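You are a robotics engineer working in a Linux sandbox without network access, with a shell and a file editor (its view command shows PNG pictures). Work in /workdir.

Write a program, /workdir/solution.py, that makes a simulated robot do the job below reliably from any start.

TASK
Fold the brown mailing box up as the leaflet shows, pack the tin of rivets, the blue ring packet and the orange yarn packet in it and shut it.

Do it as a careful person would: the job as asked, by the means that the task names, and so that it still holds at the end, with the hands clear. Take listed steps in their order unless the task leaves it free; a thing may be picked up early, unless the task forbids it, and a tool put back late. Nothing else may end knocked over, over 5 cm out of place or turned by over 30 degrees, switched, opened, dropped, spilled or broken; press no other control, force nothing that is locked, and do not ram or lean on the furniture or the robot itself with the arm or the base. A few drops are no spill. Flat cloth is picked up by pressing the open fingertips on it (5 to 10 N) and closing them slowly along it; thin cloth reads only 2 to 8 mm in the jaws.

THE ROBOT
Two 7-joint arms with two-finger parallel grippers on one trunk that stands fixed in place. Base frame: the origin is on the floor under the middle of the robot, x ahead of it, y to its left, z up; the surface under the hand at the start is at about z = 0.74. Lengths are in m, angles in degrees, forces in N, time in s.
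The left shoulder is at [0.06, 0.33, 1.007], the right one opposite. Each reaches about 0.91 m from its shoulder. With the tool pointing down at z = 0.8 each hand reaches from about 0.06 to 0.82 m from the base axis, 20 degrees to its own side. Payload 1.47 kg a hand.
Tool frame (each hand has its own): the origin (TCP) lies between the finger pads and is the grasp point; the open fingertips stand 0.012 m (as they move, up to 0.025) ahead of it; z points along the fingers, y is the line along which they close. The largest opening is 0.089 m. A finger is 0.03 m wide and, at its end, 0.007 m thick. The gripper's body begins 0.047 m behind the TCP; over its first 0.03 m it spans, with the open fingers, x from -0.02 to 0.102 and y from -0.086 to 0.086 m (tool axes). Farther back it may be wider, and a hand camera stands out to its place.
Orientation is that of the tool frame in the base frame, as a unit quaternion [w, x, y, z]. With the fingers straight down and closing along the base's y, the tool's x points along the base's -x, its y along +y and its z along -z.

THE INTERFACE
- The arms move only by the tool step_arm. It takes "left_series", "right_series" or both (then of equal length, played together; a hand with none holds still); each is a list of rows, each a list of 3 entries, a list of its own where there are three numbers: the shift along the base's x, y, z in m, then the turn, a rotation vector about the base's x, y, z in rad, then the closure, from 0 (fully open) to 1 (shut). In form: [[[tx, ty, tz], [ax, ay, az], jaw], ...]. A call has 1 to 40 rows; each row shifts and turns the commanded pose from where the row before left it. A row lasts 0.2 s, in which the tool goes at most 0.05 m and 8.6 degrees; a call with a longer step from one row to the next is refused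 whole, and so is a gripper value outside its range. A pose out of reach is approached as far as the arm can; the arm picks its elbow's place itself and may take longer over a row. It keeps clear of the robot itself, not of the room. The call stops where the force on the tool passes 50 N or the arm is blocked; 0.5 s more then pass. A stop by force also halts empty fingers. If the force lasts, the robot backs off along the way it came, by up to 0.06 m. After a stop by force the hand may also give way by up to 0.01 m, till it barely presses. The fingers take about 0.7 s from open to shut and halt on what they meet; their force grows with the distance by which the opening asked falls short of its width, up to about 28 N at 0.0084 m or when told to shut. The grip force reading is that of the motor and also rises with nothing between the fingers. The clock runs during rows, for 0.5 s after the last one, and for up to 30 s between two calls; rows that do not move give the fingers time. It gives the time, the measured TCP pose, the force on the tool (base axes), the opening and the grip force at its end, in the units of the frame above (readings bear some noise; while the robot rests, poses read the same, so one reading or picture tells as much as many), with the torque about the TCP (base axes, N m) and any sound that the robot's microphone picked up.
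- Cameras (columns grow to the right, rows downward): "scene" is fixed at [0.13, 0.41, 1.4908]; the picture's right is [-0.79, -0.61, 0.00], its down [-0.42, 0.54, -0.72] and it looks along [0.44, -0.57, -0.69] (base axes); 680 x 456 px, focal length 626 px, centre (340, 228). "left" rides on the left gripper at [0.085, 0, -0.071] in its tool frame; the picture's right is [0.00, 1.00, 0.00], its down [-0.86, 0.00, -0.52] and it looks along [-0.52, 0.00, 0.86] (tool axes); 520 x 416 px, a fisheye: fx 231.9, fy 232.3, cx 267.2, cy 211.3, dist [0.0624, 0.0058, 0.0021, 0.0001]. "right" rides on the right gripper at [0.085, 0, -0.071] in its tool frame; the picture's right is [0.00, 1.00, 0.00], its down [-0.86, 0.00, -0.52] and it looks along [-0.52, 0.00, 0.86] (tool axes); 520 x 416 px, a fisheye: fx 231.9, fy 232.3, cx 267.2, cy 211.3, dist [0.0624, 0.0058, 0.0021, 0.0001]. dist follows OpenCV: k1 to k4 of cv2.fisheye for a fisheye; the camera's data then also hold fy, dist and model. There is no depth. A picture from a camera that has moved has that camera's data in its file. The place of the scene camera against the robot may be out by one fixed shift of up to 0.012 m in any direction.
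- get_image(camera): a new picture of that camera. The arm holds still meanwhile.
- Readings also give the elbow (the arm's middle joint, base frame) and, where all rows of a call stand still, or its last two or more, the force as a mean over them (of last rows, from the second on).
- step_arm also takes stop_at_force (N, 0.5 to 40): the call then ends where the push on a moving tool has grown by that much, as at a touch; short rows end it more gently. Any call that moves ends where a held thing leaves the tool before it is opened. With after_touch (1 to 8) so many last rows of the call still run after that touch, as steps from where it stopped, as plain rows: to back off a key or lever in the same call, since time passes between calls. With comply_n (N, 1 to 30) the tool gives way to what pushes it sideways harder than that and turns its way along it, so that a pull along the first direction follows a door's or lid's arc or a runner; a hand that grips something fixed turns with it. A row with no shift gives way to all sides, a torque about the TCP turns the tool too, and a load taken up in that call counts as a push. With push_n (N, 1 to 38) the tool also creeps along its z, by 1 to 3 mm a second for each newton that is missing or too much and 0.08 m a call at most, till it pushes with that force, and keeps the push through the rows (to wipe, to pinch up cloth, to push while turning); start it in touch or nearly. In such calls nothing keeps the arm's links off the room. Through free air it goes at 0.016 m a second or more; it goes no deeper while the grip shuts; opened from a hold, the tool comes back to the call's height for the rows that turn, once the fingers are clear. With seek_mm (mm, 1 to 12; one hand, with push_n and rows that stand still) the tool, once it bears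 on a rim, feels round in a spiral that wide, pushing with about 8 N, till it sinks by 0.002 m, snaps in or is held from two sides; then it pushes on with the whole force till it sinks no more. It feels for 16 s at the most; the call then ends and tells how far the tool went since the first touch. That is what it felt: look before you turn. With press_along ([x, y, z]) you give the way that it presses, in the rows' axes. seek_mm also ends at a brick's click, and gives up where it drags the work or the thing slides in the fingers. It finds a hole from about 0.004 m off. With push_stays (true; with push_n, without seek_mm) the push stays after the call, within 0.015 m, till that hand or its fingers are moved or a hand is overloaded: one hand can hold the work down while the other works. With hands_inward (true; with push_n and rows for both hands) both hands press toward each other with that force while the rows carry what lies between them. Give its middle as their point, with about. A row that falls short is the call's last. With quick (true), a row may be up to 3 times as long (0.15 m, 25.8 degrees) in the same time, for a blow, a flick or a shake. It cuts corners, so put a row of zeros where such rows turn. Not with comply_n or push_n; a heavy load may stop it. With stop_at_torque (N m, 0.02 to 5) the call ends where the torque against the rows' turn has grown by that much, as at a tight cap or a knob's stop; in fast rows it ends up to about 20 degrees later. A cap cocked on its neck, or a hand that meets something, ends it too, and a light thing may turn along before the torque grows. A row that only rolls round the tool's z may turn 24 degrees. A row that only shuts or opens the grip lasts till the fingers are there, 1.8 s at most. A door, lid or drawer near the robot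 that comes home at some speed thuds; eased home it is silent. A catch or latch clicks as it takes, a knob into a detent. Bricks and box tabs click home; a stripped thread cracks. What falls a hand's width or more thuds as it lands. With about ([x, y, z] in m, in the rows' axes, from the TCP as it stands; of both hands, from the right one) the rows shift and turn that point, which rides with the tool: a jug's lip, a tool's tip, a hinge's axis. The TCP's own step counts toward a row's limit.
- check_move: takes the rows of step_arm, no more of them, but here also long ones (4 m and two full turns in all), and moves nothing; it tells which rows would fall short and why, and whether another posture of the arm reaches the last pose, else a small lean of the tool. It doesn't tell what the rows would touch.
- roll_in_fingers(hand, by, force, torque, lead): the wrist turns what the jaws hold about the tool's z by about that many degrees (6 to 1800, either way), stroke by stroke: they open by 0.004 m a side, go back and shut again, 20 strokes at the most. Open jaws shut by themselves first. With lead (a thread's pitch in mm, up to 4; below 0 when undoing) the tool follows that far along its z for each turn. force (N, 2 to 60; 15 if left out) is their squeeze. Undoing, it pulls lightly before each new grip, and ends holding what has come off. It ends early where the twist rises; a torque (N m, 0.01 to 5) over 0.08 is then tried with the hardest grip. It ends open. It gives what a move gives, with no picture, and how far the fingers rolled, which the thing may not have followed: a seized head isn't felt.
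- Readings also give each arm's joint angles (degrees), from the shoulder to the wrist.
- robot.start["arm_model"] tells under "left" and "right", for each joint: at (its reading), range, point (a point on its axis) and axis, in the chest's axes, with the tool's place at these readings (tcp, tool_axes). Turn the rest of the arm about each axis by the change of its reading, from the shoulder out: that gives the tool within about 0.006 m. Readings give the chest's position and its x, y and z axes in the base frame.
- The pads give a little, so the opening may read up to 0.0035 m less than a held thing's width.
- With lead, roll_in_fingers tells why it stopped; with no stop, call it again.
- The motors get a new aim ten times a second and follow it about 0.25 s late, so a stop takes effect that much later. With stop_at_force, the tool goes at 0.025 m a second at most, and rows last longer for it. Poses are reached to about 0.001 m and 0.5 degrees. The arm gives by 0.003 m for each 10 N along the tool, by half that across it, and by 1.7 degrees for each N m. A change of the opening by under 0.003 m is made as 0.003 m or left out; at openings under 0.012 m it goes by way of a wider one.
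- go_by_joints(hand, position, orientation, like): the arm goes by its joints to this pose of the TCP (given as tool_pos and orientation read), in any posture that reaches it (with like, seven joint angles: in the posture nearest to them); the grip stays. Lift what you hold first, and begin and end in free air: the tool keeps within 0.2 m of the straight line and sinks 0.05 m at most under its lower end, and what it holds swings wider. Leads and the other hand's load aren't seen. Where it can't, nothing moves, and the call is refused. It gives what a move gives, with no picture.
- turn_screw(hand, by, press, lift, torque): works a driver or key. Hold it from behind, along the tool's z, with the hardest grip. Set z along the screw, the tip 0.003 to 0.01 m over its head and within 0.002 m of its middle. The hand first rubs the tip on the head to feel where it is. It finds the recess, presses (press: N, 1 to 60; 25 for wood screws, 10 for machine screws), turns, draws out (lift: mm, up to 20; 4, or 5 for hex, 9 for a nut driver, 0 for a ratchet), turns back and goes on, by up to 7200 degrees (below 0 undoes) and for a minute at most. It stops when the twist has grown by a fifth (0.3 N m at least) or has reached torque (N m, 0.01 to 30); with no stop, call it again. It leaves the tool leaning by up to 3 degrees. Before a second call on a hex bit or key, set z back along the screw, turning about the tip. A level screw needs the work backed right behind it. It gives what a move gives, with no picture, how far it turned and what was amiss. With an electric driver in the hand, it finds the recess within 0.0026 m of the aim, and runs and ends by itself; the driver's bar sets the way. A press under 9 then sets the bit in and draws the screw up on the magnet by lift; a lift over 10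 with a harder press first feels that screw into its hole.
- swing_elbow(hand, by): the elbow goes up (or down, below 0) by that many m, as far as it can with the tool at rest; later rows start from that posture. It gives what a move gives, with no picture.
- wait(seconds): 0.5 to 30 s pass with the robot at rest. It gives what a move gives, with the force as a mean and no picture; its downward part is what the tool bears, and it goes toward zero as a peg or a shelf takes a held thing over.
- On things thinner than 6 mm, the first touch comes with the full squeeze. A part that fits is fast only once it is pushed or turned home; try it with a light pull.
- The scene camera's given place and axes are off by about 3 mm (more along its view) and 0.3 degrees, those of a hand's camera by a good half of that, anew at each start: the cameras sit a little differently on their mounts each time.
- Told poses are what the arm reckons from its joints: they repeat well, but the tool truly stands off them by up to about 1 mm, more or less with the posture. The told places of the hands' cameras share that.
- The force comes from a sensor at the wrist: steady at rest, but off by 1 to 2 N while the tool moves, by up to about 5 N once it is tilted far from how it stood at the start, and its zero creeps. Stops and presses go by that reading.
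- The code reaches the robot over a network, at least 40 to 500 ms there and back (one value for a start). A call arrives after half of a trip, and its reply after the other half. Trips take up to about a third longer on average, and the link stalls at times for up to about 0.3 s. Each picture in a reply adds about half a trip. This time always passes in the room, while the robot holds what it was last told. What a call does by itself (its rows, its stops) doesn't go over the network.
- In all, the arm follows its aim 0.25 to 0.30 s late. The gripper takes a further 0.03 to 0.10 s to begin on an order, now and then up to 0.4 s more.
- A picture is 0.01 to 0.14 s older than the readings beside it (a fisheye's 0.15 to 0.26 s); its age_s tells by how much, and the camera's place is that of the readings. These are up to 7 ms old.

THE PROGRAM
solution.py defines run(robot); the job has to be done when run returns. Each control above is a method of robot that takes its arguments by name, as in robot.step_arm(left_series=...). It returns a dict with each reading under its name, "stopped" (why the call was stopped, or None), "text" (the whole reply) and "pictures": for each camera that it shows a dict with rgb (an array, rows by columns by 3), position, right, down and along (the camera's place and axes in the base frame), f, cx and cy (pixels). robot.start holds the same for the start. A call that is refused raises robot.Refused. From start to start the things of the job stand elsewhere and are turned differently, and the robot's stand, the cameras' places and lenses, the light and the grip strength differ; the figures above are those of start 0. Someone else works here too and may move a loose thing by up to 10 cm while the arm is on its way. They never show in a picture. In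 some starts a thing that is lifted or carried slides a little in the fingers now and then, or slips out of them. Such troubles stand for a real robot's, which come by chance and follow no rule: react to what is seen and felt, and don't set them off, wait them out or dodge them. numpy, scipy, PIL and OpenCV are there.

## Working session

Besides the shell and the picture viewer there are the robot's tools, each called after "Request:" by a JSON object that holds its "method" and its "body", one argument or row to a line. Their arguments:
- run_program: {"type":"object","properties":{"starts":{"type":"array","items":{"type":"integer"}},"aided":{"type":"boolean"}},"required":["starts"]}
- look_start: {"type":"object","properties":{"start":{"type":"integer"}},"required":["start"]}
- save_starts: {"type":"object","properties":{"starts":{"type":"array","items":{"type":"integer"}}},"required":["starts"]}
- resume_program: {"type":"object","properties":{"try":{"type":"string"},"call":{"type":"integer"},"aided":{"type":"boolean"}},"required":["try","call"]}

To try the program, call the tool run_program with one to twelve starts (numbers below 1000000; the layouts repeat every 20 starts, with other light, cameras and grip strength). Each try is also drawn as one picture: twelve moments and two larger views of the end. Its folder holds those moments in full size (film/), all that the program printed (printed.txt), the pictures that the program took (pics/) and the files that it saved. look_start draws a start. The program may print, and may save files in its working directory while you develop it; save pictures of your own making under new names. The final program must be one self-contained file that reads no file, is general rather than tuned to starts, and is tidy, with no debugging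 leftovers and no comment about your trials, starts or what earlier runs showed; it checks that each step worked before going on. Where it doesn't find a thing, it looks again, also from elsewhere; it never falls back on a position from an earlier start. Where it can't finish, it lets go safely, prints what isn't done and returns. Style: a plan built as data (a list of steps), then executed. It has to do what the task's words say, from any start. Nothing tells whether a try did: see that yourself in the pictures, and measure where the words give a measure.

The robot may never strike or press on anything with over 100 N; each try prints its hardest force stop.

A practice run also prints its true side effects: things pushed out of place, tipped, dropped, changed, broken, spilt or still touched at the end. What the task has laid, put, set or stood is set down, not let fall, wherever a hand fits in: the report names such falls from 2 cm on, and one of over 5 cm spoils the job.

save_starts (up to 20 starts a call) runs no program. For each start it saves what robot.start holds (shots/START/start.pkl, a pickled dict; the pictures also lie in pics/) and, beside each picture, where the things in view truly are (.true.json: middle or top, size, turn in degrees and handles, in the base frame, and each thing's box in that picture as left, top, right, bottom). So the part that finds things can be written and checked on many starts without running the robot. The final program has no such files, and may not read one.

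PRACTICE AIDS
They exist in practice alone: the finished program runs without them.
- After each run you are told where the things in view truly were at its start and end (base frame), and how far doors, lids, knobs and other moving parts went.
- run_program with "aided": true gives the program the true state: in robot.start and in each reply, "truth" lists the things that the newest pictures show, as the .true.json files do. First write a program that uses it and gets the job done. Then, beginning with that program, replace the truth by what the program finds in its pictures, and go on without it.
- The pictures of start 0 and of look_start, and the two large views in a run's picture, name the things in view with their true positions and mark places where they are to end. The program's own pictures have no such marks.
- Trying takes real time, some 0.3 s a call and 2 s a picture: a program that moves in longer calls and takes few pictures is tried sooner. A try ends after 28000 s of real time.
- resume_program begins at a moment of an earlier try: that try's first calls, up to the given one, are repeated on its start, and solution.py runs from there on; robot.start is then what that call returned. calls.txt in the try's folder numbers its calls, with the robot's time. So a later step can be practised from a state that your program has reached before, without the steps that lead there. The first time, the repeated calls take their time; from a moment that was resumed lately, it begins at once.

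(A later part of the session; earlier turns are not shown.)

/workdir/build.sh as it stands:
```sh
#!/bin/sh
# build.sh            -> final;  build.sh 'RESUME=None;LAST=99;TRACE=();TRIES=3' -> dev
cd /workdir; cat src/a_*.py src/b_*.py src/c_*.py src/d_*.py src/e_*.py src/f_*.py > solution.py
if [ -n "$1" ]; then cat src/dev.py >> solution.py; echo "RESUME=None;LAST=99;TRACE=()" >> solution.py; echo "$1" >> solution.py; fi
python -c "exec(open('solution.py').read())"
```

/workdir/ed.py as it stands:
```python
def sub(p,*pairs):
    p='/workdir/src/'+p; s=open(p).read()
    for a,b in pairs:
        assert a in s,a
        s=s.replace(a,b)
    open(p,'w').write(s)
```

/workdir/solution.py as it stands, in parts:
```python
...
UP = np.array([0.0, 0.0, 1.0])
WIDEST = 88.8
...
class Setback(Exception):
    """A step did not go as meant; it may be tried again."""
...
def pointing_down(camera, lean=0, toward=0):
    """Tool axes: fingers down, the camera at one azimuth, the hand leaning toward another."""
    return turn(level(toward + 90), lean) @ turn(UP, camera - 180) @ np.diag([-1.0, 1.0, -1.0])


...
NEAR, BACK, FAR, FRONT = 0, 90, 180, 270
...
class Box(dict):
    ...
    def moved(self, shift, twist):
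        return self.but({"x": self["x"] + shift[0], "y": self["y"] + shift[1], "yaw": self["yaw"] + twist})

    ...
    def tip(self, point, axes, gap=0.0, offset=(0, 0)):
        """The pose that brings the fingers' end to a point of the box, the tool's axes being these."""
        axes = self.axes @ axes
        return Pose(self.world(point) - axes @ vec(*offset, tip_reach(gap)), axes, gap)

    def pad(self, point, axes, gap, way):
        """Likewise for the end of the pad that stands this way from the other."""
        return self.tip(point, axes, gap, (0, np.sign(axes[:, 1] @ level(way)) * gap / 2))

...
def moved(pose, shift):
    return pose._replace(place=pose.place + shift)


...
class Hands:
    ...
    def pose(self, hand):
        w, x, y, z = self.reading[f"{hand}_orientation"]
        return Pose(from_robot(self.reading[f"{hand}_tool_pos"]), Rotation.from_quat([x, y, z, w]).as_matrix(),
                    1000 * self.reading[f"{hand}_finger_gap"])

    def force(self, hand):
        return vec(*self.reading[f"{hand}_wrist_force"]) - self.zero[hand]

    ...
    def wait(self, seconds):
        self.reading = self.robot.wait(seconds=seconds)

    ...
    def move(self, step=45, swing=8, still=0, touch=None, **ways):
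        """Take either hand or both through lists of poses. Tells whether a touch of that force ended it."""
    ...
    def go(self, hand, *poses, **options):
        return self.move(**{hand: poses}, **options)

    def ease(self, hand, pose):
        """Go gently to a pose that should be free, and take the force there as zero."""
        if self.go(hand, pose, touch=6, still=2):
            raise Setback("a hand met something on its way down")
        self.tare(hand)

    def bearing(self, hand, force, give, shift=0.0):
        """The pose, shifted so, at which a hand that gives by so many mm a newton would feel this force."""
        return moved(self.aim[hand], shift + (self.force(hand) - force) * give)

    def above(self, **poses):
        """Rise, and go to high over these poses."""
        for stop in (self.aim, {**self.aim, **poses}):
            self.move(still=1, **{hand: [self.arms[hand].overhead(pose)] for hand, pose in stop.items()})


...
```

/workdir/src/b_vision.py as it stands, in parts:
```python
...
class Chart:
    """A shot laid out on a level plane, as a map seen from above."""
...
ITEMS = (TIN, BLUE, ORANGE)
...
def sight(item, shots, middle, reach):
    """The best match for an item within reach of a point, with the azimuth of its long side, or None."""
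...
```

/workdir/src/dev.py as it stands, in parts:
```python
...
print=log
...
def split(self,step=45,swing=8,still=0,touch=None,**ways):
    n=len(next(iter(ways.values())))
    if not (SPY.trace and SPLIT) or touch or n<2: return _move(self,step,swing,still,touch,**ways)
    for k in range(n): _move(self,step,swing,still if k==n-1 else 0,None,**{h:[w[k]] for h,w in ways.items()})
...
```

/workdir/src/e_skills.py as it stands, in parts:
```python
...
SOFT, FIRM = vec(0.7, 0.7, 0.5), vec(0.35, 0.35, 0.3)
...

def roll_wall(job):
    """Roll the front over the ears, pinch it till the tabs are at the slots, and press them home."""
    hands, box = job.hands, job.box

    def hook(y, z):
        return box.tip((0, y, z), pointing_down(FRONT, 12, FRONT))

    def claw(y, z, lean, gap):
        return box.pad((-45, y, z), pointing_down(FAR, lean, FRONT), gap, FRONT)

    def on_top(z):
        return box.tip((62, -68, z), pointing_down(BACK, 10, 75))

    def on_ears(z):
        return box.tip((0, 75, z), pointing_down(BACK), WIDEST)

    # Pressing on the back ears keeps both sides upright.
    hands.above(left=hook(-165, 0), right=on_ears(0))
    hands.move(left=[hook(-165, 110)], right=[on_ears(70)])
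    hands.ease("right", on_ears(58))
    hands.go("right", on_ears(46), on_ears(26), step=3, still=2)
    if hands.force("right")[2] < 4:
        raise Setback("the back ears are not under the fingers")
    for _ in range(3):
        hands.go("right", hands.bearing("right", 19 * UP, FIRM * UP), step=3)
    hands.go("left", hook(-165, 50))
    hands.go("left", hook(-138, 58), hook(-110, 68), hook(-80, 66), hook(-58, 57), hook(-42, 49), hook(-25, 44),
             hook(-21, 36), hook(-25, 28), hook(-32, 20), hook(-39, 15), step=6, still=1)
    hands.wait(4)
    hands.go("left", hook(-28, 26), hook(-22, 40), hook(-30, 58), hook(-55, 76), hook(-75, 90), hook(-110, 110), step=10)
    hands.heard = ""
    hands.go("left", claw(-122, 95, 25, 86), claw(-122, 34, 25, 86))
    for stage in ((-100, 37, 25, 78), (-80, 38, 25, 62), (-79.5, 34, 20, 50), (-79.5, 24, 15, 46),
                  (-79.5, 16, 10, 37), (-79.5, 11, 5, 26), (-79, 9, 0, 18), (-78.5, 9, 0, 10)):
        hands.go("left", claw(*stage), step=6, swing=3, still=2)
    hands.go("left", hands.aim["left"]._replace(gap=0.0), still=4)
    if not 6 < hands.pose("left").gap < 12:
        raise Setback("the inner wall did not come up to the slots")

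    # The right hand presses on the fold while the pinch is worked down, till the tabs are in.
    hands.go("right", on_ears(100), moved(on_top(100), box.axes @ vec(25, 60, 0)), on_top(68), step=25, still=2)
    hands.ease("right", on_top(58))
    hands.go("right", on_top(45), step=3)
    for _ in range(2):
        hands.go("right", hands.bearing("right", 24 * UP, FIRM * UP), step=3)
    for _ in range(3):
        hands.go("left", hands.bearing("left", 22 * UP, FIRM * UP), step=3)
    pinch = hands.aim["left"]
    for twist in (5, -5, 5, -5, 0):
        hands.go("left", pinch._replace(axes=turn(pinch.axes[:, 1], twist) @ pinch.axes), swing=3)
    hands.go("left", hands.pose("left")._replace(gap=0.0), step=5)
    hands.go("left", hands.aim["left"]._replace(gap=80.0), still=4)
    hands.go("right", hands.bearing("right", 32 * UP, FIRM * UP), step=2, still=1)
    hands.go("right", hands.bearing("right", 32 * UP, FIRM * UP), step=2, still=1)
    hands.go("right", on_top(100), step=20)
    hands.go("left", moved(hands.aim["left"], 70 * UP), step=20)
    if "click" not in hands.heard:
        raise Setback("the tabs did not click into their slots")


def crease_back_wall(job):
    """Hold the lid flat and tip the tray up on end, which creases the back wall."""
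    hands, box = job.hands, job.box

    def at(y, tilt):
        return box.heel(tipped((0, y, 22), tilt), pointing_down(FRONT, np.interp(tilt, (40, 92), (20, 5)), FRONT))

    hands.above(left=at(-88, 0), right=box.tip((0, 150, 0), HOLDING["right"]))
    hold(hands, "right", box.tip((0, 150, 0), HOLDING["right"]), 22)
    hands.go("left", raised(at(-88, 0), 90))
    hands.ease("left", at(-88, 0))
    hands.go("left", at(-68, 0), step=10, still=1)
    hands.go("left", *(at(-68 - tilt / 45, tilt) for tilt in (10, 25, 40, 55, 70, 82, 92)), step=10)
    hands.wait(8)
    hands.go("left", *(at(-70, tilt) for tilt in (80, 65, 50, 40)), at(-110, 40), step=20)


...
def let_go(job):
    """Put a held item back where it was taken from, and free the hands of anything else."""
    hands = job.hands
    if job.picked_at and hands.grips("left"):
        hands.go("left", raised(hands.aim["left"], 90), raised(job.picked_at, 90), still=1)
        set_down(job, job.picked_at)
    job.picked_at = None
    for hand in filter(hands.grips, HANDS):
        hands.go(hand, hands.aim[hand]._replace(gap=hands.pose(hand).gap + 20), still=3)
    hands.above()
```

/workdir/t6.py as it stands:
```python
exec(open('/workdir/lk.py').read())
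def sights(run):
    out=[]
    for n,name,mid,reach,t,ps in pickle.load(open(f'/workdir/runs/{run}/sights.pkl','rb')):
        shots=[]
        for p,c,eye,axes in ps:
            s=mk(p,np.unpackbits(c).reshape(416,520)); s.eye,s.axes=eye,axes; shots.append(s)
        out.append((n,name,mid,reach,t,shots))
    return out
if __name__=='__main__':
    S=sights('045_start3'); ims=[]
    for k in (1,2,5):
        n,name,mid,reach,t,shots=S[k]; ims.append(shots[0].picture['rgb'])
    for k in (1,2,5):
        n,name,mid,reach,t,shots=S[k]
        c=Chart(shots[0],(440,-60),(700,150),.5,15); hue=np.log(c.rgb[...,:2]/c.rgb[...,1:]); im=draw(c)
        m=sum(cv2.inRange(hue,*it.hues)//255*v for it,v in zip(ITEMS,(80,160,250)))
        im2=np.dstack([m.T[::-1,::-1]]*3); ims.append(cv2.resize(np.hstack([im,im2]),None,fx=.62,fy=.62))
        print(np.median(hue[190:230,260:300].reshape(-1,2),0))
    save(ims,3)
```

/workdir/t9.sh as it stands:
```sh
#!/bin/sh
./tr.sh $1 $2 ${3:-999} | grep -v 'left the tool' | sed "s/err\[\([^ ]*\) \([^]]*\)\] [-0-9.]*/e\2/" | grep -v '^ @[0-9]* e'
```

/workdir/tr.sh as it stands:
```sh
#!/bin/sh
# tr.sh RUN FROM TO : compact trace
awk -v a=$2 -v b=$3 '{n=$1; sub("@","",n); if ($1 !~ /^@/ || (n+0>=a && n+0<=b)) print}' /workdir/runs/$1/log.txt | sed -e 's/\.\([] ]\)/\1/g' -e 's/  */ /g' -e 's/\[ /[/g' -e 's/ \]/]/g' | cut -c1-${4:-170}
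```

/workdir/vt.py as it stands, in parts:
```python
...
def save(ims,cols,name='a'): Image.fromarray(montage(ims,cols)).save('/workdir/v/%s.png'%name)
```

```bash
cd /workdir; cp src/e_skills.py e_skills_g.bak; python - <<'E'
s=open('src/e_skills.py').read()
a=s.index('def roll_wall(job):'); b=s.index('def crease_back_wall')
new='''def roll_wall(job):
    """Roll the front over the ears, pinch it till the tabs are in their slots, and press them home."""
    hands, box = job.hands, job.box

    def hook(y, z):
        return box.tip((0, y, z), pointing_down(FRONT, 12, FRONT))

    def claw(y, z, lean, gap):
        return box.pad((0, y, z), pointing_down(FAR, lean, FRONT), gap, FRONT)

    def on_top(z):
        return box.tip((0, -71, z), pointing_down(FAR))

    def on_ears(z):
        return box.tip((0, 75, z), pointing_down(BACK), WIDEST)

    # Pressing on the back ears keeps both sides upright.
    hands.above(left=hook(-165, 0), right=on_ears(0))
    hands.move(left=[hook(-165, 110)], right=[on_ears(70)])
    hands.ease("right", on_ears(58))
    hands.go("right", on_ears(46), on_ears(26), step=3, still=2)
    if hands.force("right")[2] < 4:
        raise Setback("the back ears are not under the fingers")
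    for _ in range(3):
        hands.go("right", hands.bearing("right", 19 * UP, FIRM * UP), step=3)

    # A press close to the fold creases the wall top; the inner wall is creased after it.
    hands.go("left", hook(-165, 50))
    hands.go("left", hook(-138, 58), hook(-110, 68), hook(-80, 66), hook(-58, 57), hook(-49, 51), step=6)
    hands.go("left", hook(-49, 45), hook(-49, 41), hook(-49, 37), hook(-49, 34), step=3, still=1)
    hands.wait(4)
    hands.go("left", hook(-42, 42), hook(-25, 41), hook(-21, 35), hook(-25, 28), hook(-32, 20), hook(-39, 15), step=6, still=1)
    hands.wait(2)
    hands.go("left", hook(-28, 26), hook(-22, 40), hook(-30, 58), hook(-55, 76), hook(-75, 90), hook(-110, 110), step=10)

    hands.heard = ""
    hands.go("left", claw(-122, 95, 25, 86), claw(-122, 34, 25, 86))
    for stage in ((-100, 37, 25, 78), (-80, 38, 25, 62), (-79.5, 34, 20, 50), (-79.5, 24, 15, 46),
                  (-79.5, 16, 10, 37), (-79.5, 11, 5, 26), (-79, 9, 0, 18), (-78.5, 9, 0, 10)):
        hands.go("left", claw(*stage), step=6, swing=3, still=2)
    hands.go("left", hands.aim["left"]._replace(gap=0.0), still=4)
    if not 6 < hands.pose("left").gap < 12:
        raise Setback("the inner wall did not come up to the slots")
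    hands.go("left", *(claw(-78, 9, lean, 9)._replace(gap=0.0) for lean in (6, 0, 8, 0)), swing=3, still=1)
    hands.go("left", hands.aim["left"]._replace(gap=80.0), still=4)
    hands.go("left", moved(hands.aim["left"], 70 * UP), step=20)
    hands.go("left", on_top(70), still=3)
    hands.ease("left", on_top(57))
    hands.go("left", on_top(44), on_top(33), step=3, still=2)
    hands.go("left", on_top(70), step=20)
    if "click" not in hands.heard:
        raise Setback("the tabs did not click into their slots")


'''
s=s[:a]+new+s[b:]
s=s.replace("hands.go(hand, hands.aim[hand]._replace(gap=hands.pose(hand).gap + 20), still=3)","hands.go(hand, hands.aim[hand]._replace(gap=80.0), still=4)")
open('src/e_skills.py','w').write(s)
E
./build.sh 'LAST=9;TRACE=(9,);TRIES=1;SHOW=["near side","front wall","wall top","inner wall","tilt"];RESUME=[("054_start0",9),("054_start8",9)]'; grep -n "on_top\|seat" runs/051_start15/solution.py | head
```

```text
(no output)
```

Request:
{"method": "resume_program", "body": {
  "try": "054_start0",
  "call": 179,
  "aided": true
}}

```text
start 0: the program ran to its end; ended at 481 s after 55 calls; force stops 0; side effects: spares box right back ear is still touched; spares box left back ear is still touched; picture: runs/056_start0/film.png
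truly, at the start (base frame, m): brown mailing box middle [0.569, -0.113, 0.741], turned 158.0 degrees; tin of rivets middle [0.588, 0.152, 0.754], turned -38.0 degrees; brown mailing box inside top [0.568, -0.114, 0.743], turned 158.0 degrees; blue ring packet middle [0.638, 0.215, 0.754], turned -38.0 degrees; orange yarn packet middle [0.686, 0.276, 0.754], turned -38.0 degrees; brown mailing box right back ear middle [0.441, -0.167, 0.741], turned to 0.0 degrees (shut 90.0, open 0.0); brown mailing box back wall middle [0.532, -0.205, 0.741], turned to -0.0 degrees (shut 90.0, open 0.0); brown mailing box right lid wing middle [0.413, -0.262, 0.741], turned to 0.0 degrees (shut 90.0, open 0.0); brown mailing box right side middle [0.477, -0.076, 0.741], turned to 0.0 degrees (shut 90.0, open 0.0); brown mailing box lid middle [0.497, -0.292, 0.741], turned to 0.0 degrees (shut 90.0, open 0.0); small picking board middle [0.638, 0.215, 0.743], turned -38.0 degrees; brown mailing box left back ear middle [0.624, -0.241, 0.741], turned to 0.0 degrees (shut 90.0, open 0.0); brown mailing box left lid wing middle [0.579, -0.328, 0.741], turned to 0.0 degrees (shut 90.0, open 0.0); brown mailing box lid flap middle [0.464, -0.375, 0.741], turned to 0.0 degrees (shut 90.0, open 0.0); brown mailing box right front ear middle [0.515, 0.019, 0.741], turned to -0.0 degrees (shut 90.0, open 0.0); brown mailing box left side middle [0.661, -0.149, 0.741], turned to -0.0 degrees (shut 90.0, open 0.0)
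truly, at the end (base frame, m): brown mailing box middle [0.553, -0.123, 0.741], turned 177.0 degrees; tin of rivets middle [0.588, 0.152, 0.754], turned -38.0 degrees; brown mailing box inside top [0.553, -0.125, 0.743], turned 177.0 degrees; blue ring packet middle [0.638, 0.215, 0.754], turned -38.0 degrees; orange yarn packet middle [0.686, 0.276, 0.754], turned -38.0 degrees; brown mailing box wall top middle [0.557, -0.05, 0.788], turned to 72.4 degrees (shut 90.0, open 0.0); brown mailing box back wall middle [0.548, -0.222, 0.741], turned to 0.2 degrees (shut 90.0, open 0.0); brown mailing box right back ear middle [0.499, -0.192, 0.763], turned to 92.4 degrees (shut 90.0, open 0.0); brown mailing box left back ear middle [0.6, -0.198, 0.763], turned to 92.5 degrees (shut 90.0, open 0.0); brown mailing box inner wall middle [0.557, -0.054, 0.766], turned to 106.3 degrees (shut 90.0, open 0.0); brown mailing box front wall middle [0.558, -0.047, 0.764], turned to 89.6 degrees (shut 90.0, open 0.0); brown mailing box right front ear middle [0.51, -0.047, 0.763], turned to 89.6 degrees (shut 90.0, open 0.0); brown mailing box left front ear middle [0.605, -0.053, 0.763], turned to 89.6 degrees (shut 90.0, open 0.0); brown mailing box right side middle [0.478, -0.119, 0.764], turned to 92.0 degrees (shut 90.0, open 0.0); brown mailing box left side middle [0.629, -0.127, 0.764], turned to 92.0 degrees (shut 90.0, open 0.0); brown mailing box lid middle [0.543, -0.316, 0.742], turned to -0.2 degrees (shut 90.0, open 0.0)
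truly, parts that move: brown mailing box right back ear turns from 90 (shut) to 0 (open) degrees: 0 at the start, 0 to 92.6 on the way, 92.4 at the end; brown mailing box back wall turns from 90 (shut) to 0 (open) degrees: -0 at the start, -0 to 0.2 on the way, 0.2 at the end; brown mailing box right lid wing turns from 90 (shut) to 0 (open) degrees: 0 at the start, 0 to 0.1 on the way, 0.1 at the end; brown mailing box right side turns from 90 (shut) to 0 (open) degrees: 0 at the start, 0 to 92.1 on the way, 92 at the end; brown mailing box lid turns from 90 (shut) to 0 (open) degrees: 0 at the start, -0.2 to 0 on the way, -0.2 at the end; brown mailing box left back ear turns from 90 (shut) to 0 (open) degrees: 0 at the start, 0 to 92.5 on the way, 92.5 at the end; brown mailing box left lid wing turns from 90 (shut) to 0 (open) degrees: 0 at the start, 0 to 0 on the way, 0 at the end; brown mailing box lid flap turns from 90 (shut) to 0 (open) degrees: 0 at the start, 0 to 0 on the way, 0 at the end
```

```bash
cd /workdir; ./t9.sh 056_start0 187 | cut -c1-150 | sed -e 's/ r\[[^]]*\] g[0-9]* F\[[^]]*\]//'
```

```text
 @187 l[-1 -164 110] g0 F[0.2 -0.4 0.3] e-0.1 ns=92 fw=46 wt=1 iw=23
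 @188 l[-1 -164 110] g0 F[0.1 -0.4 0.3] e-0.1 ns=92 fw=46 wt=1 iw=23
 @189 l[-1 -164 50] g0 F[0.4 -0.3 0.9] e-0.2 ns=92 fw=46 wt=1 iw=23
 @190 l[-1 -137 57] g0 F[0.3 -0.4 0.4] e-1.2 ns=92 fw=47 wt=1 iw=23
 @191 l[-1 -110 68] g0 F[-0.1 -1.2 0.1] e-1.2 ns=92 fw=69 wt=2 iw=23
 @192 l[-1 -81 66] g0 F[-1 -3 1.6] e-1.2 ns=92 fw=90 wt=6 iw=31
 @193 l[-2 -58 59] g0 F[0.1 -3 3.5] e-0.2 ns=92 fw=91 wt=26 iw=51
 @194 l[-4 -51 57] g0 F[1.4 -6.8 9.3] e-0.2 ns=92 fw=91 wt=42 iw=40
 @195 l[-4 -47 53] g0 F[0 -2.6 9.7] e-0.2 ns=92 fw=91 wt=66 iw=40
 @196 l[-4 -46 51] g0 F[-0.2 -1.4 12.2] e-0.2 ns=92 fw=90 wt=68 iw=44
 @197 l[-4 -44 48] g0 F[-0.4 0.2 12.5] e-0.2 ns=92 fw=90 wt=70 iw=49
 @198 l[-3 -43 41] g0 F[-1.3 2.1 7.3] e-0.2 ns=92 fw=90 wt=86 iw=51
 @199 l[-2 -44 39] g0 F[-1.8 2.3 5.5] e-0.2 ns=92 fw=90 wt=89 iw=51
 @200 l[-0 -40 42] g0 F[0.9 1 2.1] e-1.2 ns=92 fw=90 wt=89 iw=35
 @201 l[-2 -24 40] g0 F[0.2 -0.4 0.4] e-1.2 ns=92 fw=90 wt=87 iw=31
 @202 l[-1 -20 35] g0 F[-0.1 -0.3 1.1] e-1.2 ns=92 fw=90 wt=85 iw=32
 @203 l[-1 -24 28] g0 F[-0.5 1.7 1.6] e-1.2 ns=92 fw=90 wt=85 iw=44
 @204 l[-1 -31 21] g0 F[-0.5 1.9 2.6] e-1.2 ns=92 fw=89 wt=88 iw=55
 @205 l[-1 -38 15] g0 F[0.3 1.1 2.4] e-1.2 ns=92 fw=89 wt=95 iw=61
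 @206 l[-1 -37 15] g0 F[0.4 1 1.9] e-1.2 ns=92 fw=89 wt=96 iw=60
 @207 l[-1 -28 26] g0 F[0 -0.5 0.5] e-1.2 ns=92 fw=89 wt=95 iw=40
 @208 l[-1 -22 40] g0 F[0 -0.5 0.4] e-1.2 ns=92 fw=89 wt=93 iw=38
 @209 l[-1 -29 58] g0 F[0.4 -0.4 0.4] e-1.2 ns=92 fw=89 wt=91 iw=37
 @210 l[-1 -54 76] g0 F[0.2 -0.5 0.3] e-1.2 ns=92 fw=89 wt=89 iw=36
 @211 l[-2 -74 90] g0 F[0.3 -0.3 0.3] e-1.2 ns=92 fw=89 wt=87 iw=36
 @212 l[-1 -108 110] g0 F[0.2 -0.3 0.2] e-1.2 ns=92 fw=89 wt=86 iw=35
 @213 l[-1 -82 113] g86 F[0.7 -0.6 0.7] e-1.2 ns=92 fw=89 wt=83 iw=35
 @214 l[-1 -82 53] g86 F[0.2 -0.3 0.9] e-1.2 ns=92 fw=89 wt=82 iw=34
 @215 l[-1 -63 54] g78 F[0.6 -0.5 0.5] e-1.2 ns=92 fw=89 wt=81 iw=33
 @216 l[-1 -51 52] g62 F[0.5 -0.6 0.4] e-1.2 ns=92 fw=89 wt=79 iw=33
 @217 l[-1 -55 43] g50 F[0.4 -0.5 0.3] e-0.2 ns=92 fw=89 wt=77 iw=33
 @218 l[-1 -56 31] g46 F[0.4 0.2 0.9] e-0.2 ns=92 fw=89 wt=76 iw=36
 @219 l[-2 -60 20] g37 F[-0.1 -0 2.1] e-0.2 ns=92 fw=88 wt=79 iw=55
 @220 l[-1 -66 13] g25 F[1.3 -0.5 2.3] e-0.2 ns=92 fw=88 wt=84 iw=72
 @221 l[-1 -68 12] g20 F[2.8 -0.4 3.8] e-0.2 ns=92 fw=88 wt=85 iw=79
 @222 l[-1 -70 12] g16 F[1.3 2.7 3.5] e-0.2 ns=92 fw=89 wt=76 iw=95
 @223 l[-2 -73 12] g9 F[-0.3 -0.9 4.1] e-0.3 ns=92 fw=90 wt=70 iw=110
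 @224 l[-2 -72 12] g12 F[-1.5 3.1 1.7] e-0.3 ns=92 fw=90 wt=69 iw=109
 @225 l[-2 -73 12] g9 F[0.5 -1.2 2.9] e-0.3 ns=92 fw=90 wt=71 iw=109
 @226 l[-2 -71 12] g12 F[-1.1 3.7 2.9] e-0.3 ns=92 fw=90 wt=70 iw=109
 @227 l[-2 -73 11] g9 F[-0.1 -0.2 3] e-0.3 ns=92 fw=90 wt=71 iw=109
 @228 l[-2 -72 19] g80 F[0.1 -0.3 -0.1] e-0.3 ns=92 fw=90 wt=71 iw=108
 @229 l[-1 -72 89] g80 F[0 -0.2 -0.1] e-0.3 ns=92 fw=90 wt=71 iw=108
 @230 l[-2 -70 70] g0 F[0 -0.4 0] e-0.3 ns=92 fw=90 wt=71 iw=108
 @231 l[-1 -70 58] g0 F[0.1 -0.4 0] e-0.3 ns=92 fw=90 wt=71 iw=108
 @232 l[-1 -69 51] g0 F[3.7 -2.5 8.9] e-0.3 ns=92 fw=90 wt=71 iw=107
 @233 l[-3 -69 50] g0 F[11.1 -7.8 25.6] e-0.3 ns=92 fw=90 wt=73 iw=106
 @234 l[-1 -69 70] g0 F[-0 0.2 0.4] e-0.3 ns=92 fw=90 wt=72 iw=106
Could not roll the front over and lock its tabs: the tabs did not click into their slots
9 nd lock its tabs @179 t481 [550 -123 177] ag[] cl26 F29/20 j4 85/111 j5 21/10 j6 33/37 j7 116/107 | e-0.3 ns=92/72 fs=92/73 nfe=90/76 ffe=90/76 nbe=
GAVE UP
```

```bash
cd /workdir; python - <<'E'
from ed import sub
sub('e_skills.py',
('''                  (-79.5, 16, 10, 37), (-79.5, 11, 5, 26), (-79, 9, 0, 18), (-78.5, 9, 0, 10)):
        hands.go("left", claw(*stage), step=6, swing=3, still=2)
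    hands.go("left", hands.aim["left"]._replace(gap=0.0), still=4)
''','''                  (-79.5, 16, 10, 37), (-79.5, 11, 5, 26)):
        hands.go("left", claw(*stage), step=6, swing=3, still=2)
    hands.go("right", on_ears(60), step=6)
    for stage in ((-79, 9, 0, 18), (-78.5, 9, 0, 10)):
        hands.go("left", claw(*stage), step=6, swing=3, still=4)
    for gap in (0.0, 10.0, 0.0):
        hands.go("left", hands.aim["left"]._replace(gap=gap), still=6)
'''),
('''    hands.go("left", *(claw(-78, 9, lean, 9)._replace(gap=0.0) for lean in (6, 0, 8, 0)), swing=3, still=1)
''',''),
)
E
./build.sh 'LAST=9;TRACE=(9,);TRIES=1;SHOW=["near side","front wall","wall top","inner wall","tilt"];RESUME=[("054_start0",9),("054_start8",9)]'
```

```text
(no output)
```

Request:
{"method": "resume_program", "body": {
  "try": "054_start0",
  "call": 179,
  "aided": true
}}

```text
start 0: the program ran to its end; ended at 489 s after 58 calls; force stops 0; side effects: none; picture: runs/057_start0/film.png
truly, at the start (base frame, m): brown mailing box middle [0.569, -0.113, 0.741], turned 158.0 degrees; tin of rivets middle [0.588, 0.152, 0.754], turned -38.0 degrees; brown mailing box inside top [0.568, -0.114, 0.743], turned 158.0 degrees; blue ring packet middle [0.638, 0.215, 0.754], turned -38.0 degrees; orange yarn packet middle [0.686, 0.276, 0.754], turned -38.0 degrees; brown mailing box right back ear middle [0.441, -0.167, 0.741], turned to 0.0 degrees (shut 90.0, open 0.0); brown mailing box back wall middle [0.532, -0.205, 0.741], turned to -0.0 degrees (shut 90.0, open 0.0); brown mailing box right lid wing middle [0.413, -0.262, 0.741], turned to 0.0 degrees (shut 90.0, open 0.0); brown mailing box right side middle [0.477, -0.076, 0.741], turned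 to 0.0 degrees (shut 90.0, open 0.0); brown mailing box lid middle [0.497, -0.292, 0.741], turned to 0.0 degrees (shut 90.0, open 0.0); small picking board middle [0.638, 0.215, 0.743], turned -38.0 degrees; brown mailing box left back ear middle [0.624, -0.241, 0.741], turned to 0.0 degrees (shut 90.0, open 0.0); brown mailing box left lid wing middle [0.579, -0.328, 0.741], turned to 0.0 degrees (shut 90.0, open 0.0); brown mailing box lid flap middle [0.464, -0.375, 0.741], turned to 0.0 degrees (shut 90.0, open 0.0); brown mailing box right front ear middle [0.515, 0.019, 0.741], turned to -0.0 degrees (shut 90.0, open 0.0); brown mailing box left side middle [0.661, -0.149, 0.741], turned to -0.0 degrees (shut 90.0, open 0.0)
truly, at the end (base frame, m): brown mailing box middle [0.553, -0.122, 0.742], turned 177.0 degrees; tin of rivets middle [0.588, 0.152, 0.754], turned -38.0 degrees; brown mailing box inside top [0.553, -0.123, 0.743], turned 177.0 degrees; blue ring packet middle [0.638, 0.215, 0.754], turned -38.0 degrees; orange yarn packet middle [0.686, 0.276, 0.754], turned -38.0 degrees; brown mailing box wall top middle [0.557, -0.048, 0.787], turned to 89.3 degrees (shut 90.0, open 0.0); brown mailing box right back ear middle [0.498, -0.193, 0.764], turned to 88.5 degrees (shut 90.0, open 0.0); brown mailing box front wall middle [0.557, -0.045, 0.764], turned to 89.3 degrees (shut 90.0, open 0.0); brown mailing box inner wall middle [0.557, -0.052, 0.764], turned to 89.8 degrees (shut 90.0, open 0.0); brown mailing box left back ear middle [0.601, -0.198, 0.764], turned to 88.1 degrees (shut 90.0, open 0.0); brown mailing box left front ear middle [0.605, -0.051, 0.764], turned to 89.6 degrees (shut 90.0, open 0.0); brown mailing box back wall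 middle [0.549, -0.221, 0.742], turned to -0.1 degrees (shut 90.0, open 0.0); brown mailing box lid middle [0.544, -0.315, 0.741], turned to 0.0 degrees (shut 90.0, open 0.0); brown mailing box right side middle [0.477, -0.118, 0.764], turned to 89.2 degrees (shut 90.0, open 0.0); brown mailing box right lid wing middle [0.455, -0.313, 0.742], turned to 0.1 degrees (shut 90.0, open 0.0); brown mailing box left side middle [0.63, -0.125, 0.764], turned to 89.2 degrees (shut 90.0, open 0.0)
truly, parts that move: brown mailing box right back ear turns from 90 (shut) to 0 (open) degrees: 0 at the start, 0 to 92.7 on the way, 88.5 at the end; brown mailing box back wall turns from 90 (shut) to 0 (open) degrees: -0 at the start, -0.2 to 0.2 on the way, -0.1 at the end; brown mailing box right lid wing turns from 90 (shut) to 0 (open) degrees: 0 at the start, 0 to 0.1 on the way, 0.1 at the end; brown mailing box right side turns from 90 (shut) to 0 (open) degrees: 0 at the start, 0 to 92.1 on the way, 89.2 at the end; brown mailing box lid turns from 90 (shut) to 0 (open) degrees: 0 at the start, -0.2 to 0.1 on the way, 0 at the end; brown mailing box left back ear turns from 90 (shut) to 0 (open) degrees: 0 at the start, 0 to 92.3 on the way, 88.1 at the end; brown mailing box left lid wing turns from 90 (shut) to 0 (open) degrees: 0 at the start, 0 to 0 on the way, 0 at the end; brown mailing box lid flap turns from 90 (shut) to 0 (open) degrees: 0 at the start, 0 to 0 on the way, 0 at the end
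```

```bash
cd /workdir; ./t9.sh 057_start0 194 | cut -c1-150 | sed -e 's/ r\[[^]]*\] g[0-9]* F\[[^]]*\]//'
```

```text
 @194 l[-4 -51 57] g0 F[0.6 -6.5 9.3] e-1.2 ns=92 fw=91 wt=44 iw=40
 @195 l[-4 -47 53] g0 F[0 -2.5 9.4] e-1.2 ns=92 fw=91 wt=65 iw=40
 @196 l[-4 -46 51] g0 F[0.5 -1.4 11.7] e-1.2 ns=92 fw=90 wt=68 iw=45
 @197 l[-3 -44 46] g0 F[-1.5 1.4 8.9] e-1.2 ns=92 fw=90 wt=78 iw=50
 @198 l[-3 -43 40] g0 F[-1.2 2.2 6.9] e-1.2 ns=92 fw=90 wt=86 iw=52
 @199 l[-2 -44 39] g0 F[-1.4 2.2 5.2] e-1.2 ns=92 fw=90 wt=89 iw=52
 @200 l[0 -41 42] g0 F[0.8 0.8 1.3] e-1.2 ns=92 fw=90 wt=89 iw=37
 @201 l[-1 -24 41] g0 F[0.5 -0.4 0.4] e-1.2 ns=92 fw=90 wt=86 iw=32
 @202 l[-0 -20 36] g0 F[0.1 -0.5 1.4] e-1.2 ns=92 fw=90 wt=85 iw=32
 @203 l[-1 -23 29] g0 F[-0.2 1.7 1.3] e-1.2 ns=92 fw=90 wt=85 iw=42
 @204 l[-1 -30 21] g0 F[-1.1 2.2 1.6] e-1.2 ns=92 fw=90 wt=87 iw=56
 @205 l[-1 -38 15] g0 F[0.2 1.2 2.4] e-1.2 ns=92 fw=89 wt=93 iw=62
 @206 l[-1 -37 16] g0 F[0 1.1 2] e-1.2 ns=92 fw=89 wt=94 iw=61
 @207 l[-1 -27 26] g0 F[0.1 -0.5 0.5] e-1.2 ns=92 fw=89 wt=93 iw=41
 @208 l[-1 -21 40] g0 F[0.1 -0.5 0.3] e-1.2 ns=92 fw=89 wt=90 iw=38
 @209 l[-1 -30 58] g0 F[0.3 -0.6 0.1] e-1.2 ns=92 fw=89 wt=89 iw=37
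 @210 l[-1 -54 76] g0 F[0.3 -0.4 0.3] e-1.2 ns=92 fw=89 wt=87 iw=37
 @211 l[-1 -74 90] g0 F[0.2 -0.5 0.3] e-1.2 ns=92 fw=89 wt=86 iw=36
 @212 l[-1 -109 111] g0 F[0.2 -0.5 0.1] e-1.2 ns=92 fw=89 wt=84 iw=36
 @213 l[-1 -81 113] g86 F[0.5 -0.5 0.3] e-1.2 ns=92 fw=89 wt=81 iw=34
 @214 l[-1 -81 52] g86 F[0.6 -0.6 0.7] e-1.2 ns=92 fw=89 wt=80 iw=33
 @215 l[-1 -64 54] g78 F[0.5 -0.6 0.4] e-1.2 ns=92 fw=89 wt=78 iw=33
 @216 l[-1 -51 52] g62 F[0.6 -0.5 0.4] e-1.2 ns=92 fw=89 wt=76 iw=33
 @217 l[-2 -56 44] g50 F[-0.4 -1.9 1.6] e-0.3 ns=92 fw=86 wt=59 iw=34
 @218 l[-0 -56 31] g46 F[0.9 0.3 1] e-0.3 ns=92 fw=89 wt=71 iw=42
 @219 l[-2 -60 22] g37 F[0.5 0 3.1] e-0.3 ns=92 fw=89 wt=76 iw=56
 @220 l[-2 -65 14] g26 F[-1.3 1.5 2.4] e-0.3 ns=92 fw=88 wt=84 iw=70
 @221 l[-1 -66 12] g27 F[0.5 -0.6 0.7] e-1.3 ns=89 fw=88 wt=88 iw=66
 @222 l[-2 -68 13] g21 F[1.3 -0.6 4.6] e-0.3 ns=89 fw=89 wt=89 iw=73
 @223 l[-2 -71 13] g17 F[-0.4 0.3 4] e-2.3 ns=88 fw=89 wt=78 iw=90
 @224 l[-2 -72 13] g9 F[0.4 -0.7 4.2] e0.7 ns=88 fw=90 wt=72 iw=108
 @225 l[-2 -73 12] g10 F[0.2 -0.5 0.1] e-0.3 ns=88 fw=90 wt=74 iw=105
 @226 l[-2 -73 12] g9 F[0.2 -0.5 0] e-0.3 ns=88 fw=90 wt=75 iw=105
 @227 l[-2 -73 21] g80 F[0.1 -0.4 0.1] e-0.3 ns=88 fw=90 wt=75 iw=103
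 @228 l[-1 -73 88] g80 F[0.3 -0.6 -0.2] e-0.3 ns=88 fw=90 wt=75 iw=103
 @229 l[-1 -70 71] g0 F[0.1 -0.3 -0.2] e-0.3 ns=88 fw=90 wt=75 iw=103
 @230 l[-1 -70 58] g0 F[0.2 -0.4 0] e-0.3 ns=88 fw=90 wt=75 iw=103
 @231 ['heard: click, click']
 @231 l[-2 -69 50] g0 F[2.5 -1.5 8.3] e-0.3 ns=89 fw=90 wt=81 iw=98
 @232 l[-3 -67 48] g0 F[6.3 -3.5 21.8] e0.6 ns=89 fw=91 wt=89 iw=90
 @233 l[-1 -70 68] g0 F[-0 0.2 -0.4] e-1.3 ns=89 fw=89 wt=89 iw=90
9 nd lock its tabs @179 t487 [554 -123 177] ag[1.0] cl33 F23/19 j4 75/111 j5 21/10 j6 33/37 j7 116/107 | e-1 nbe=88 fbe=88 fw=89/85
END @237
```

```bash
cd /workdir; python - <<'E'
from ed import sub
sub('e_skills.py',
('''                  (-79.5, 16, 10, 37), (-79.5, 11, 5, 26)):
        hands.go("left", claw(*stage), step=6, swing=3, still=2)
    hands.go("right", on_ears(60), step=6)
    for stage in ((-79, 9, 0, 18), (-78.5, 9, 0, 10)):
        hands.go("left", claw(*stage), step=6, swing=3, still=4)
    for gap in (0.0, 10.0, 0.0):
        hands.go("left", hands.aim["left"]._replace(gap=gap), still=6)
    if not 6 < hands.pose("left").gap < 12:
        raise Setback("the inner wall did not come up to the slots")
    hands.go("left", hands.aim["left"]._replace(gap=80.0), still=4)
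''','''                  (-79.5, 16, 10, 37), (-79.5, 11, 5, 26), (-79, 9, 0, 18), (-78.5, 9, 0, 10)):
        hands.go("left", claw(*stage), step=6, swing=3, still=2)
    hands.go("left", hands.aim["left"]._replace(gap=0.0), still=4)

    # Rocking the pinch walks the tabs over the floor, if they stick on it.
    for lean in (6, 8, 10):
        if hands.pose("left").gap > 11:
            hands.go("left", *(claw(-78.5, 9, each, 10)._replace(gap=0.0) for each in (lean, 0)), swing=3, still=2)
    if not 6 < hands.pose("left").gap < 12:
        raise Setback("the inner wall did not come up to the slots")

    # The sides have to be free for the wall top to sink between them.
    hands.go("right", on_ears(60), step=6)
    for gap in (10.0, 0.0, 10.0, 0.0, 80.0):
        hands.go("left", hands.aim["left"]._replace(gap=gap), still=5)
'''))
E
cat lk.py | head -30; cat t12.py; grep -n "see" runs/054_start17/log.txt
```

```text
exec(open('/workdir/vt.py').read())
def mk(p,clear,err=np.zeros(6)):
    s=Shot(p,err,np.array([[0,0,1e5,1.]])); s.clear=clear; return s
def looks(run):
    return [(n,Box(b),Box(t),[mk(*p) for p in ps]) for n,b,t,ps in pickle.load(open(glob.glob('/workdir/runs/%s_*'%run)[0]+'/looks.pkl','rb'))]
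exec(open('/workdir/t6.py').read().split("if __name__")[0])
def rep(tag,it,shots,t,mid,reach):
    r=sight(it,shots,mid,reach)
    e=np.array(t['centre'][:2])*1000-r.place[:2] if r else None
    ye=abs(wrap(2*(t['yaw']-r.yaw))/2) if r and it is not TIN else 0
    if r is None or np.abs(e).max()>lim or ye>6: print(tag,it.name[:4],reach,e,ye,r and round(r.misfit,2))
    else: good.append((*e,r.misfit))
good=[]; lim=7
for i in range(20):
    r=load(i); T=truth(i); sh=[Shot(r['pictures'][h],np.zeros(6),balls_of(r)) for h in HANDS]
    for it in ITEMS:
        t=T[it.name]; c=np.array(t['centre'])*1000-[0,0,740]
        vis=any(Chart(s,c[:2]-30,c[:2]+30,3,15).seen.all() for s in sh)
        if vis or sight(it,sh,vec(550,50,0),420): rep(i,it,sh,t,vec(550,50,0),420)
print(len(good),np.abs(good).max(0)); good=[]; lim=5
for run in sys.argv[1:]:
    for n,name,mid,reach,t,shots in sights(run):
        if t: rep('%s@%d'%(run,n),[i for i in ITEMS if i.name==name][0],shots,t,mid,reach)
print(len(good),np.abs(good).max(0))
89:      see oran 140 none
90:Could not pack the orange yarn packet: the orange yarn packet is no longer where it was seen
91:      see oran 420 none
92:      see oran 140 none
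93:Could not pack the orange yarn packet: the orange yarn packet is no longer where it was seen
```

```bash
cd /workdir; cat vt.py | head -20; cat > t15.py <<'E'
exec(open('/workdir/t6.py').read().split("if __name__")[0])
S=[s for s in sights(sys.argv[1]) if s[1].startswith(sys.argv[2])]
ims=[]
for n,name,mid,reach,t,shots in S:
    r=sight([i for i in ITEMS if i.name==name][0],shots,mid,reach)
    print(n,name,reach,r and (r.place,round(r.misfit,2)),t and t['centre'])
    if r is None:
        s=shots[0]; ims.append(s.picture['rgb'])
        c=Chart(s,mid-140 if reach<200 else np.array(t['centre'])*1000-140,mid+140 if reach<200 else np.array(t['centre'])*1000+140,.67,15)
        m=[i for i in ITEMS if i.name==name][0].colour(*cv2.split(c.rgb**2.2))
        im=np.clip(c.rgb*130,0,255).astype(np.uint8); im2=im.copy(); im2[m]=(0,255,0)
        pad=lambda a:cv2.resize(a,(520,416))
        ims+= [pad(im),pad(im2)]
        q=Chart(s,np.array(t['centre'])*1000-15,np.array(t['centre'])*1000+15,3,15).rgb.reshape(-1,3)**2.2
        print(np.round(np.percentile(q,[10,50,90],axis=0),2).tolist())
save(ims,3)
E
python t15.py 054_start17 orange
```

```text
import json,glob,pickle,time,sys
from PIL import Image
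for f in ('a_geometry','b_vision'): exec(open('/workdir/src/%s.py'%f).read())
np.set_printoptions(suppress=True,linewidth=200,precision=2)
def load(i): return pickle.load(open(f'/workdir/shots/{i}/start.pkl','rb'))
def truth(i):
    T={}
    for f in glob.glob('/workdir/shots/%d/pics/*.true.json'%i):
        for t in json.load(open(f))['things']: T[t['name']]=t
    return T
PIV={'right side':(76.5,0),'left side':(-76.5,0),'front wall':(0,-76.5),'back wall':(0,76.5),'wall top':(0,-121.5),'inner wall':(0,-128),'lid':(0,122),'lid flap':(0,264)}
def true_pose(T):
    A=[(0,0)];B=[np.array(T['brown mailing box']['centre'][:2])*1000]
    for n,p in PIV.items():
        t=T.get('brown mailing box '+n)
        if t: A.append(p);B.append(np.array(t['pivot'][:2])*1000)
    A=np.array(A,float);B=np.array(B); a=A-A.mean(0); b=B-B.mean(0)
    yaw=np.degrees(np.arctan2((a[:,0]*b[:,1]-a[:,1]*b[:,0]).sum(),(a*b).sum()))
    o=B.mean(0)-turn(UP,yaw)[:2,:2]@A.mean(0); return o[0],o[1],yaw%360
def balls_of(r):
8 orange yarn packet 420 (array([541.35, 182.83,   0.  ]), np.float64(0.05)) [0.541, 0.182, 0.754]
219 orange yarn packet 420 (array([539.38, 185.08,   0.  ]), np.float64(0.1)) [0.541, 0.182, 0.754]
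383 orange yarn packet 420 (array([540.43, 183.84,   0.  ]), np.float64(0.08)) [0.541, 0.182, 0.754]
387 orange yarn packet 140 None [0.541, 0.182, 0.754]
[[1.24, 0.78, 0.45], [1.3, 1.21, 1.04], [1.32, 1.54, 1.67]]
393 orange yarn packet 420 None [0.541, 0.182, 0.754]
[[1.53, 0.92, 0.41], [1.61, 1.27, 0.85], [1.66, 1.69, 1.39]]
397 orange yarn packet 420 (array([539.97, 179.74,   0.  ]), np.float64(0.06)) [0.541, 0.182, 0.754]
401 orange yarn packet 140 None [0.541, 0.182, 0.754]
[[1.48, 0.79, 0.44], [1.56, 1.27, 1.08], [1.61, 1.7, 1.76]]
```

```bash
cd /workdir; grep -n "def save" -A8 vt.py
```

```text
34:def save(ims,cols,name='a'): Image.fromarray(montage(ims,cols)).save('/workdir/v/%s.png'%name)
```

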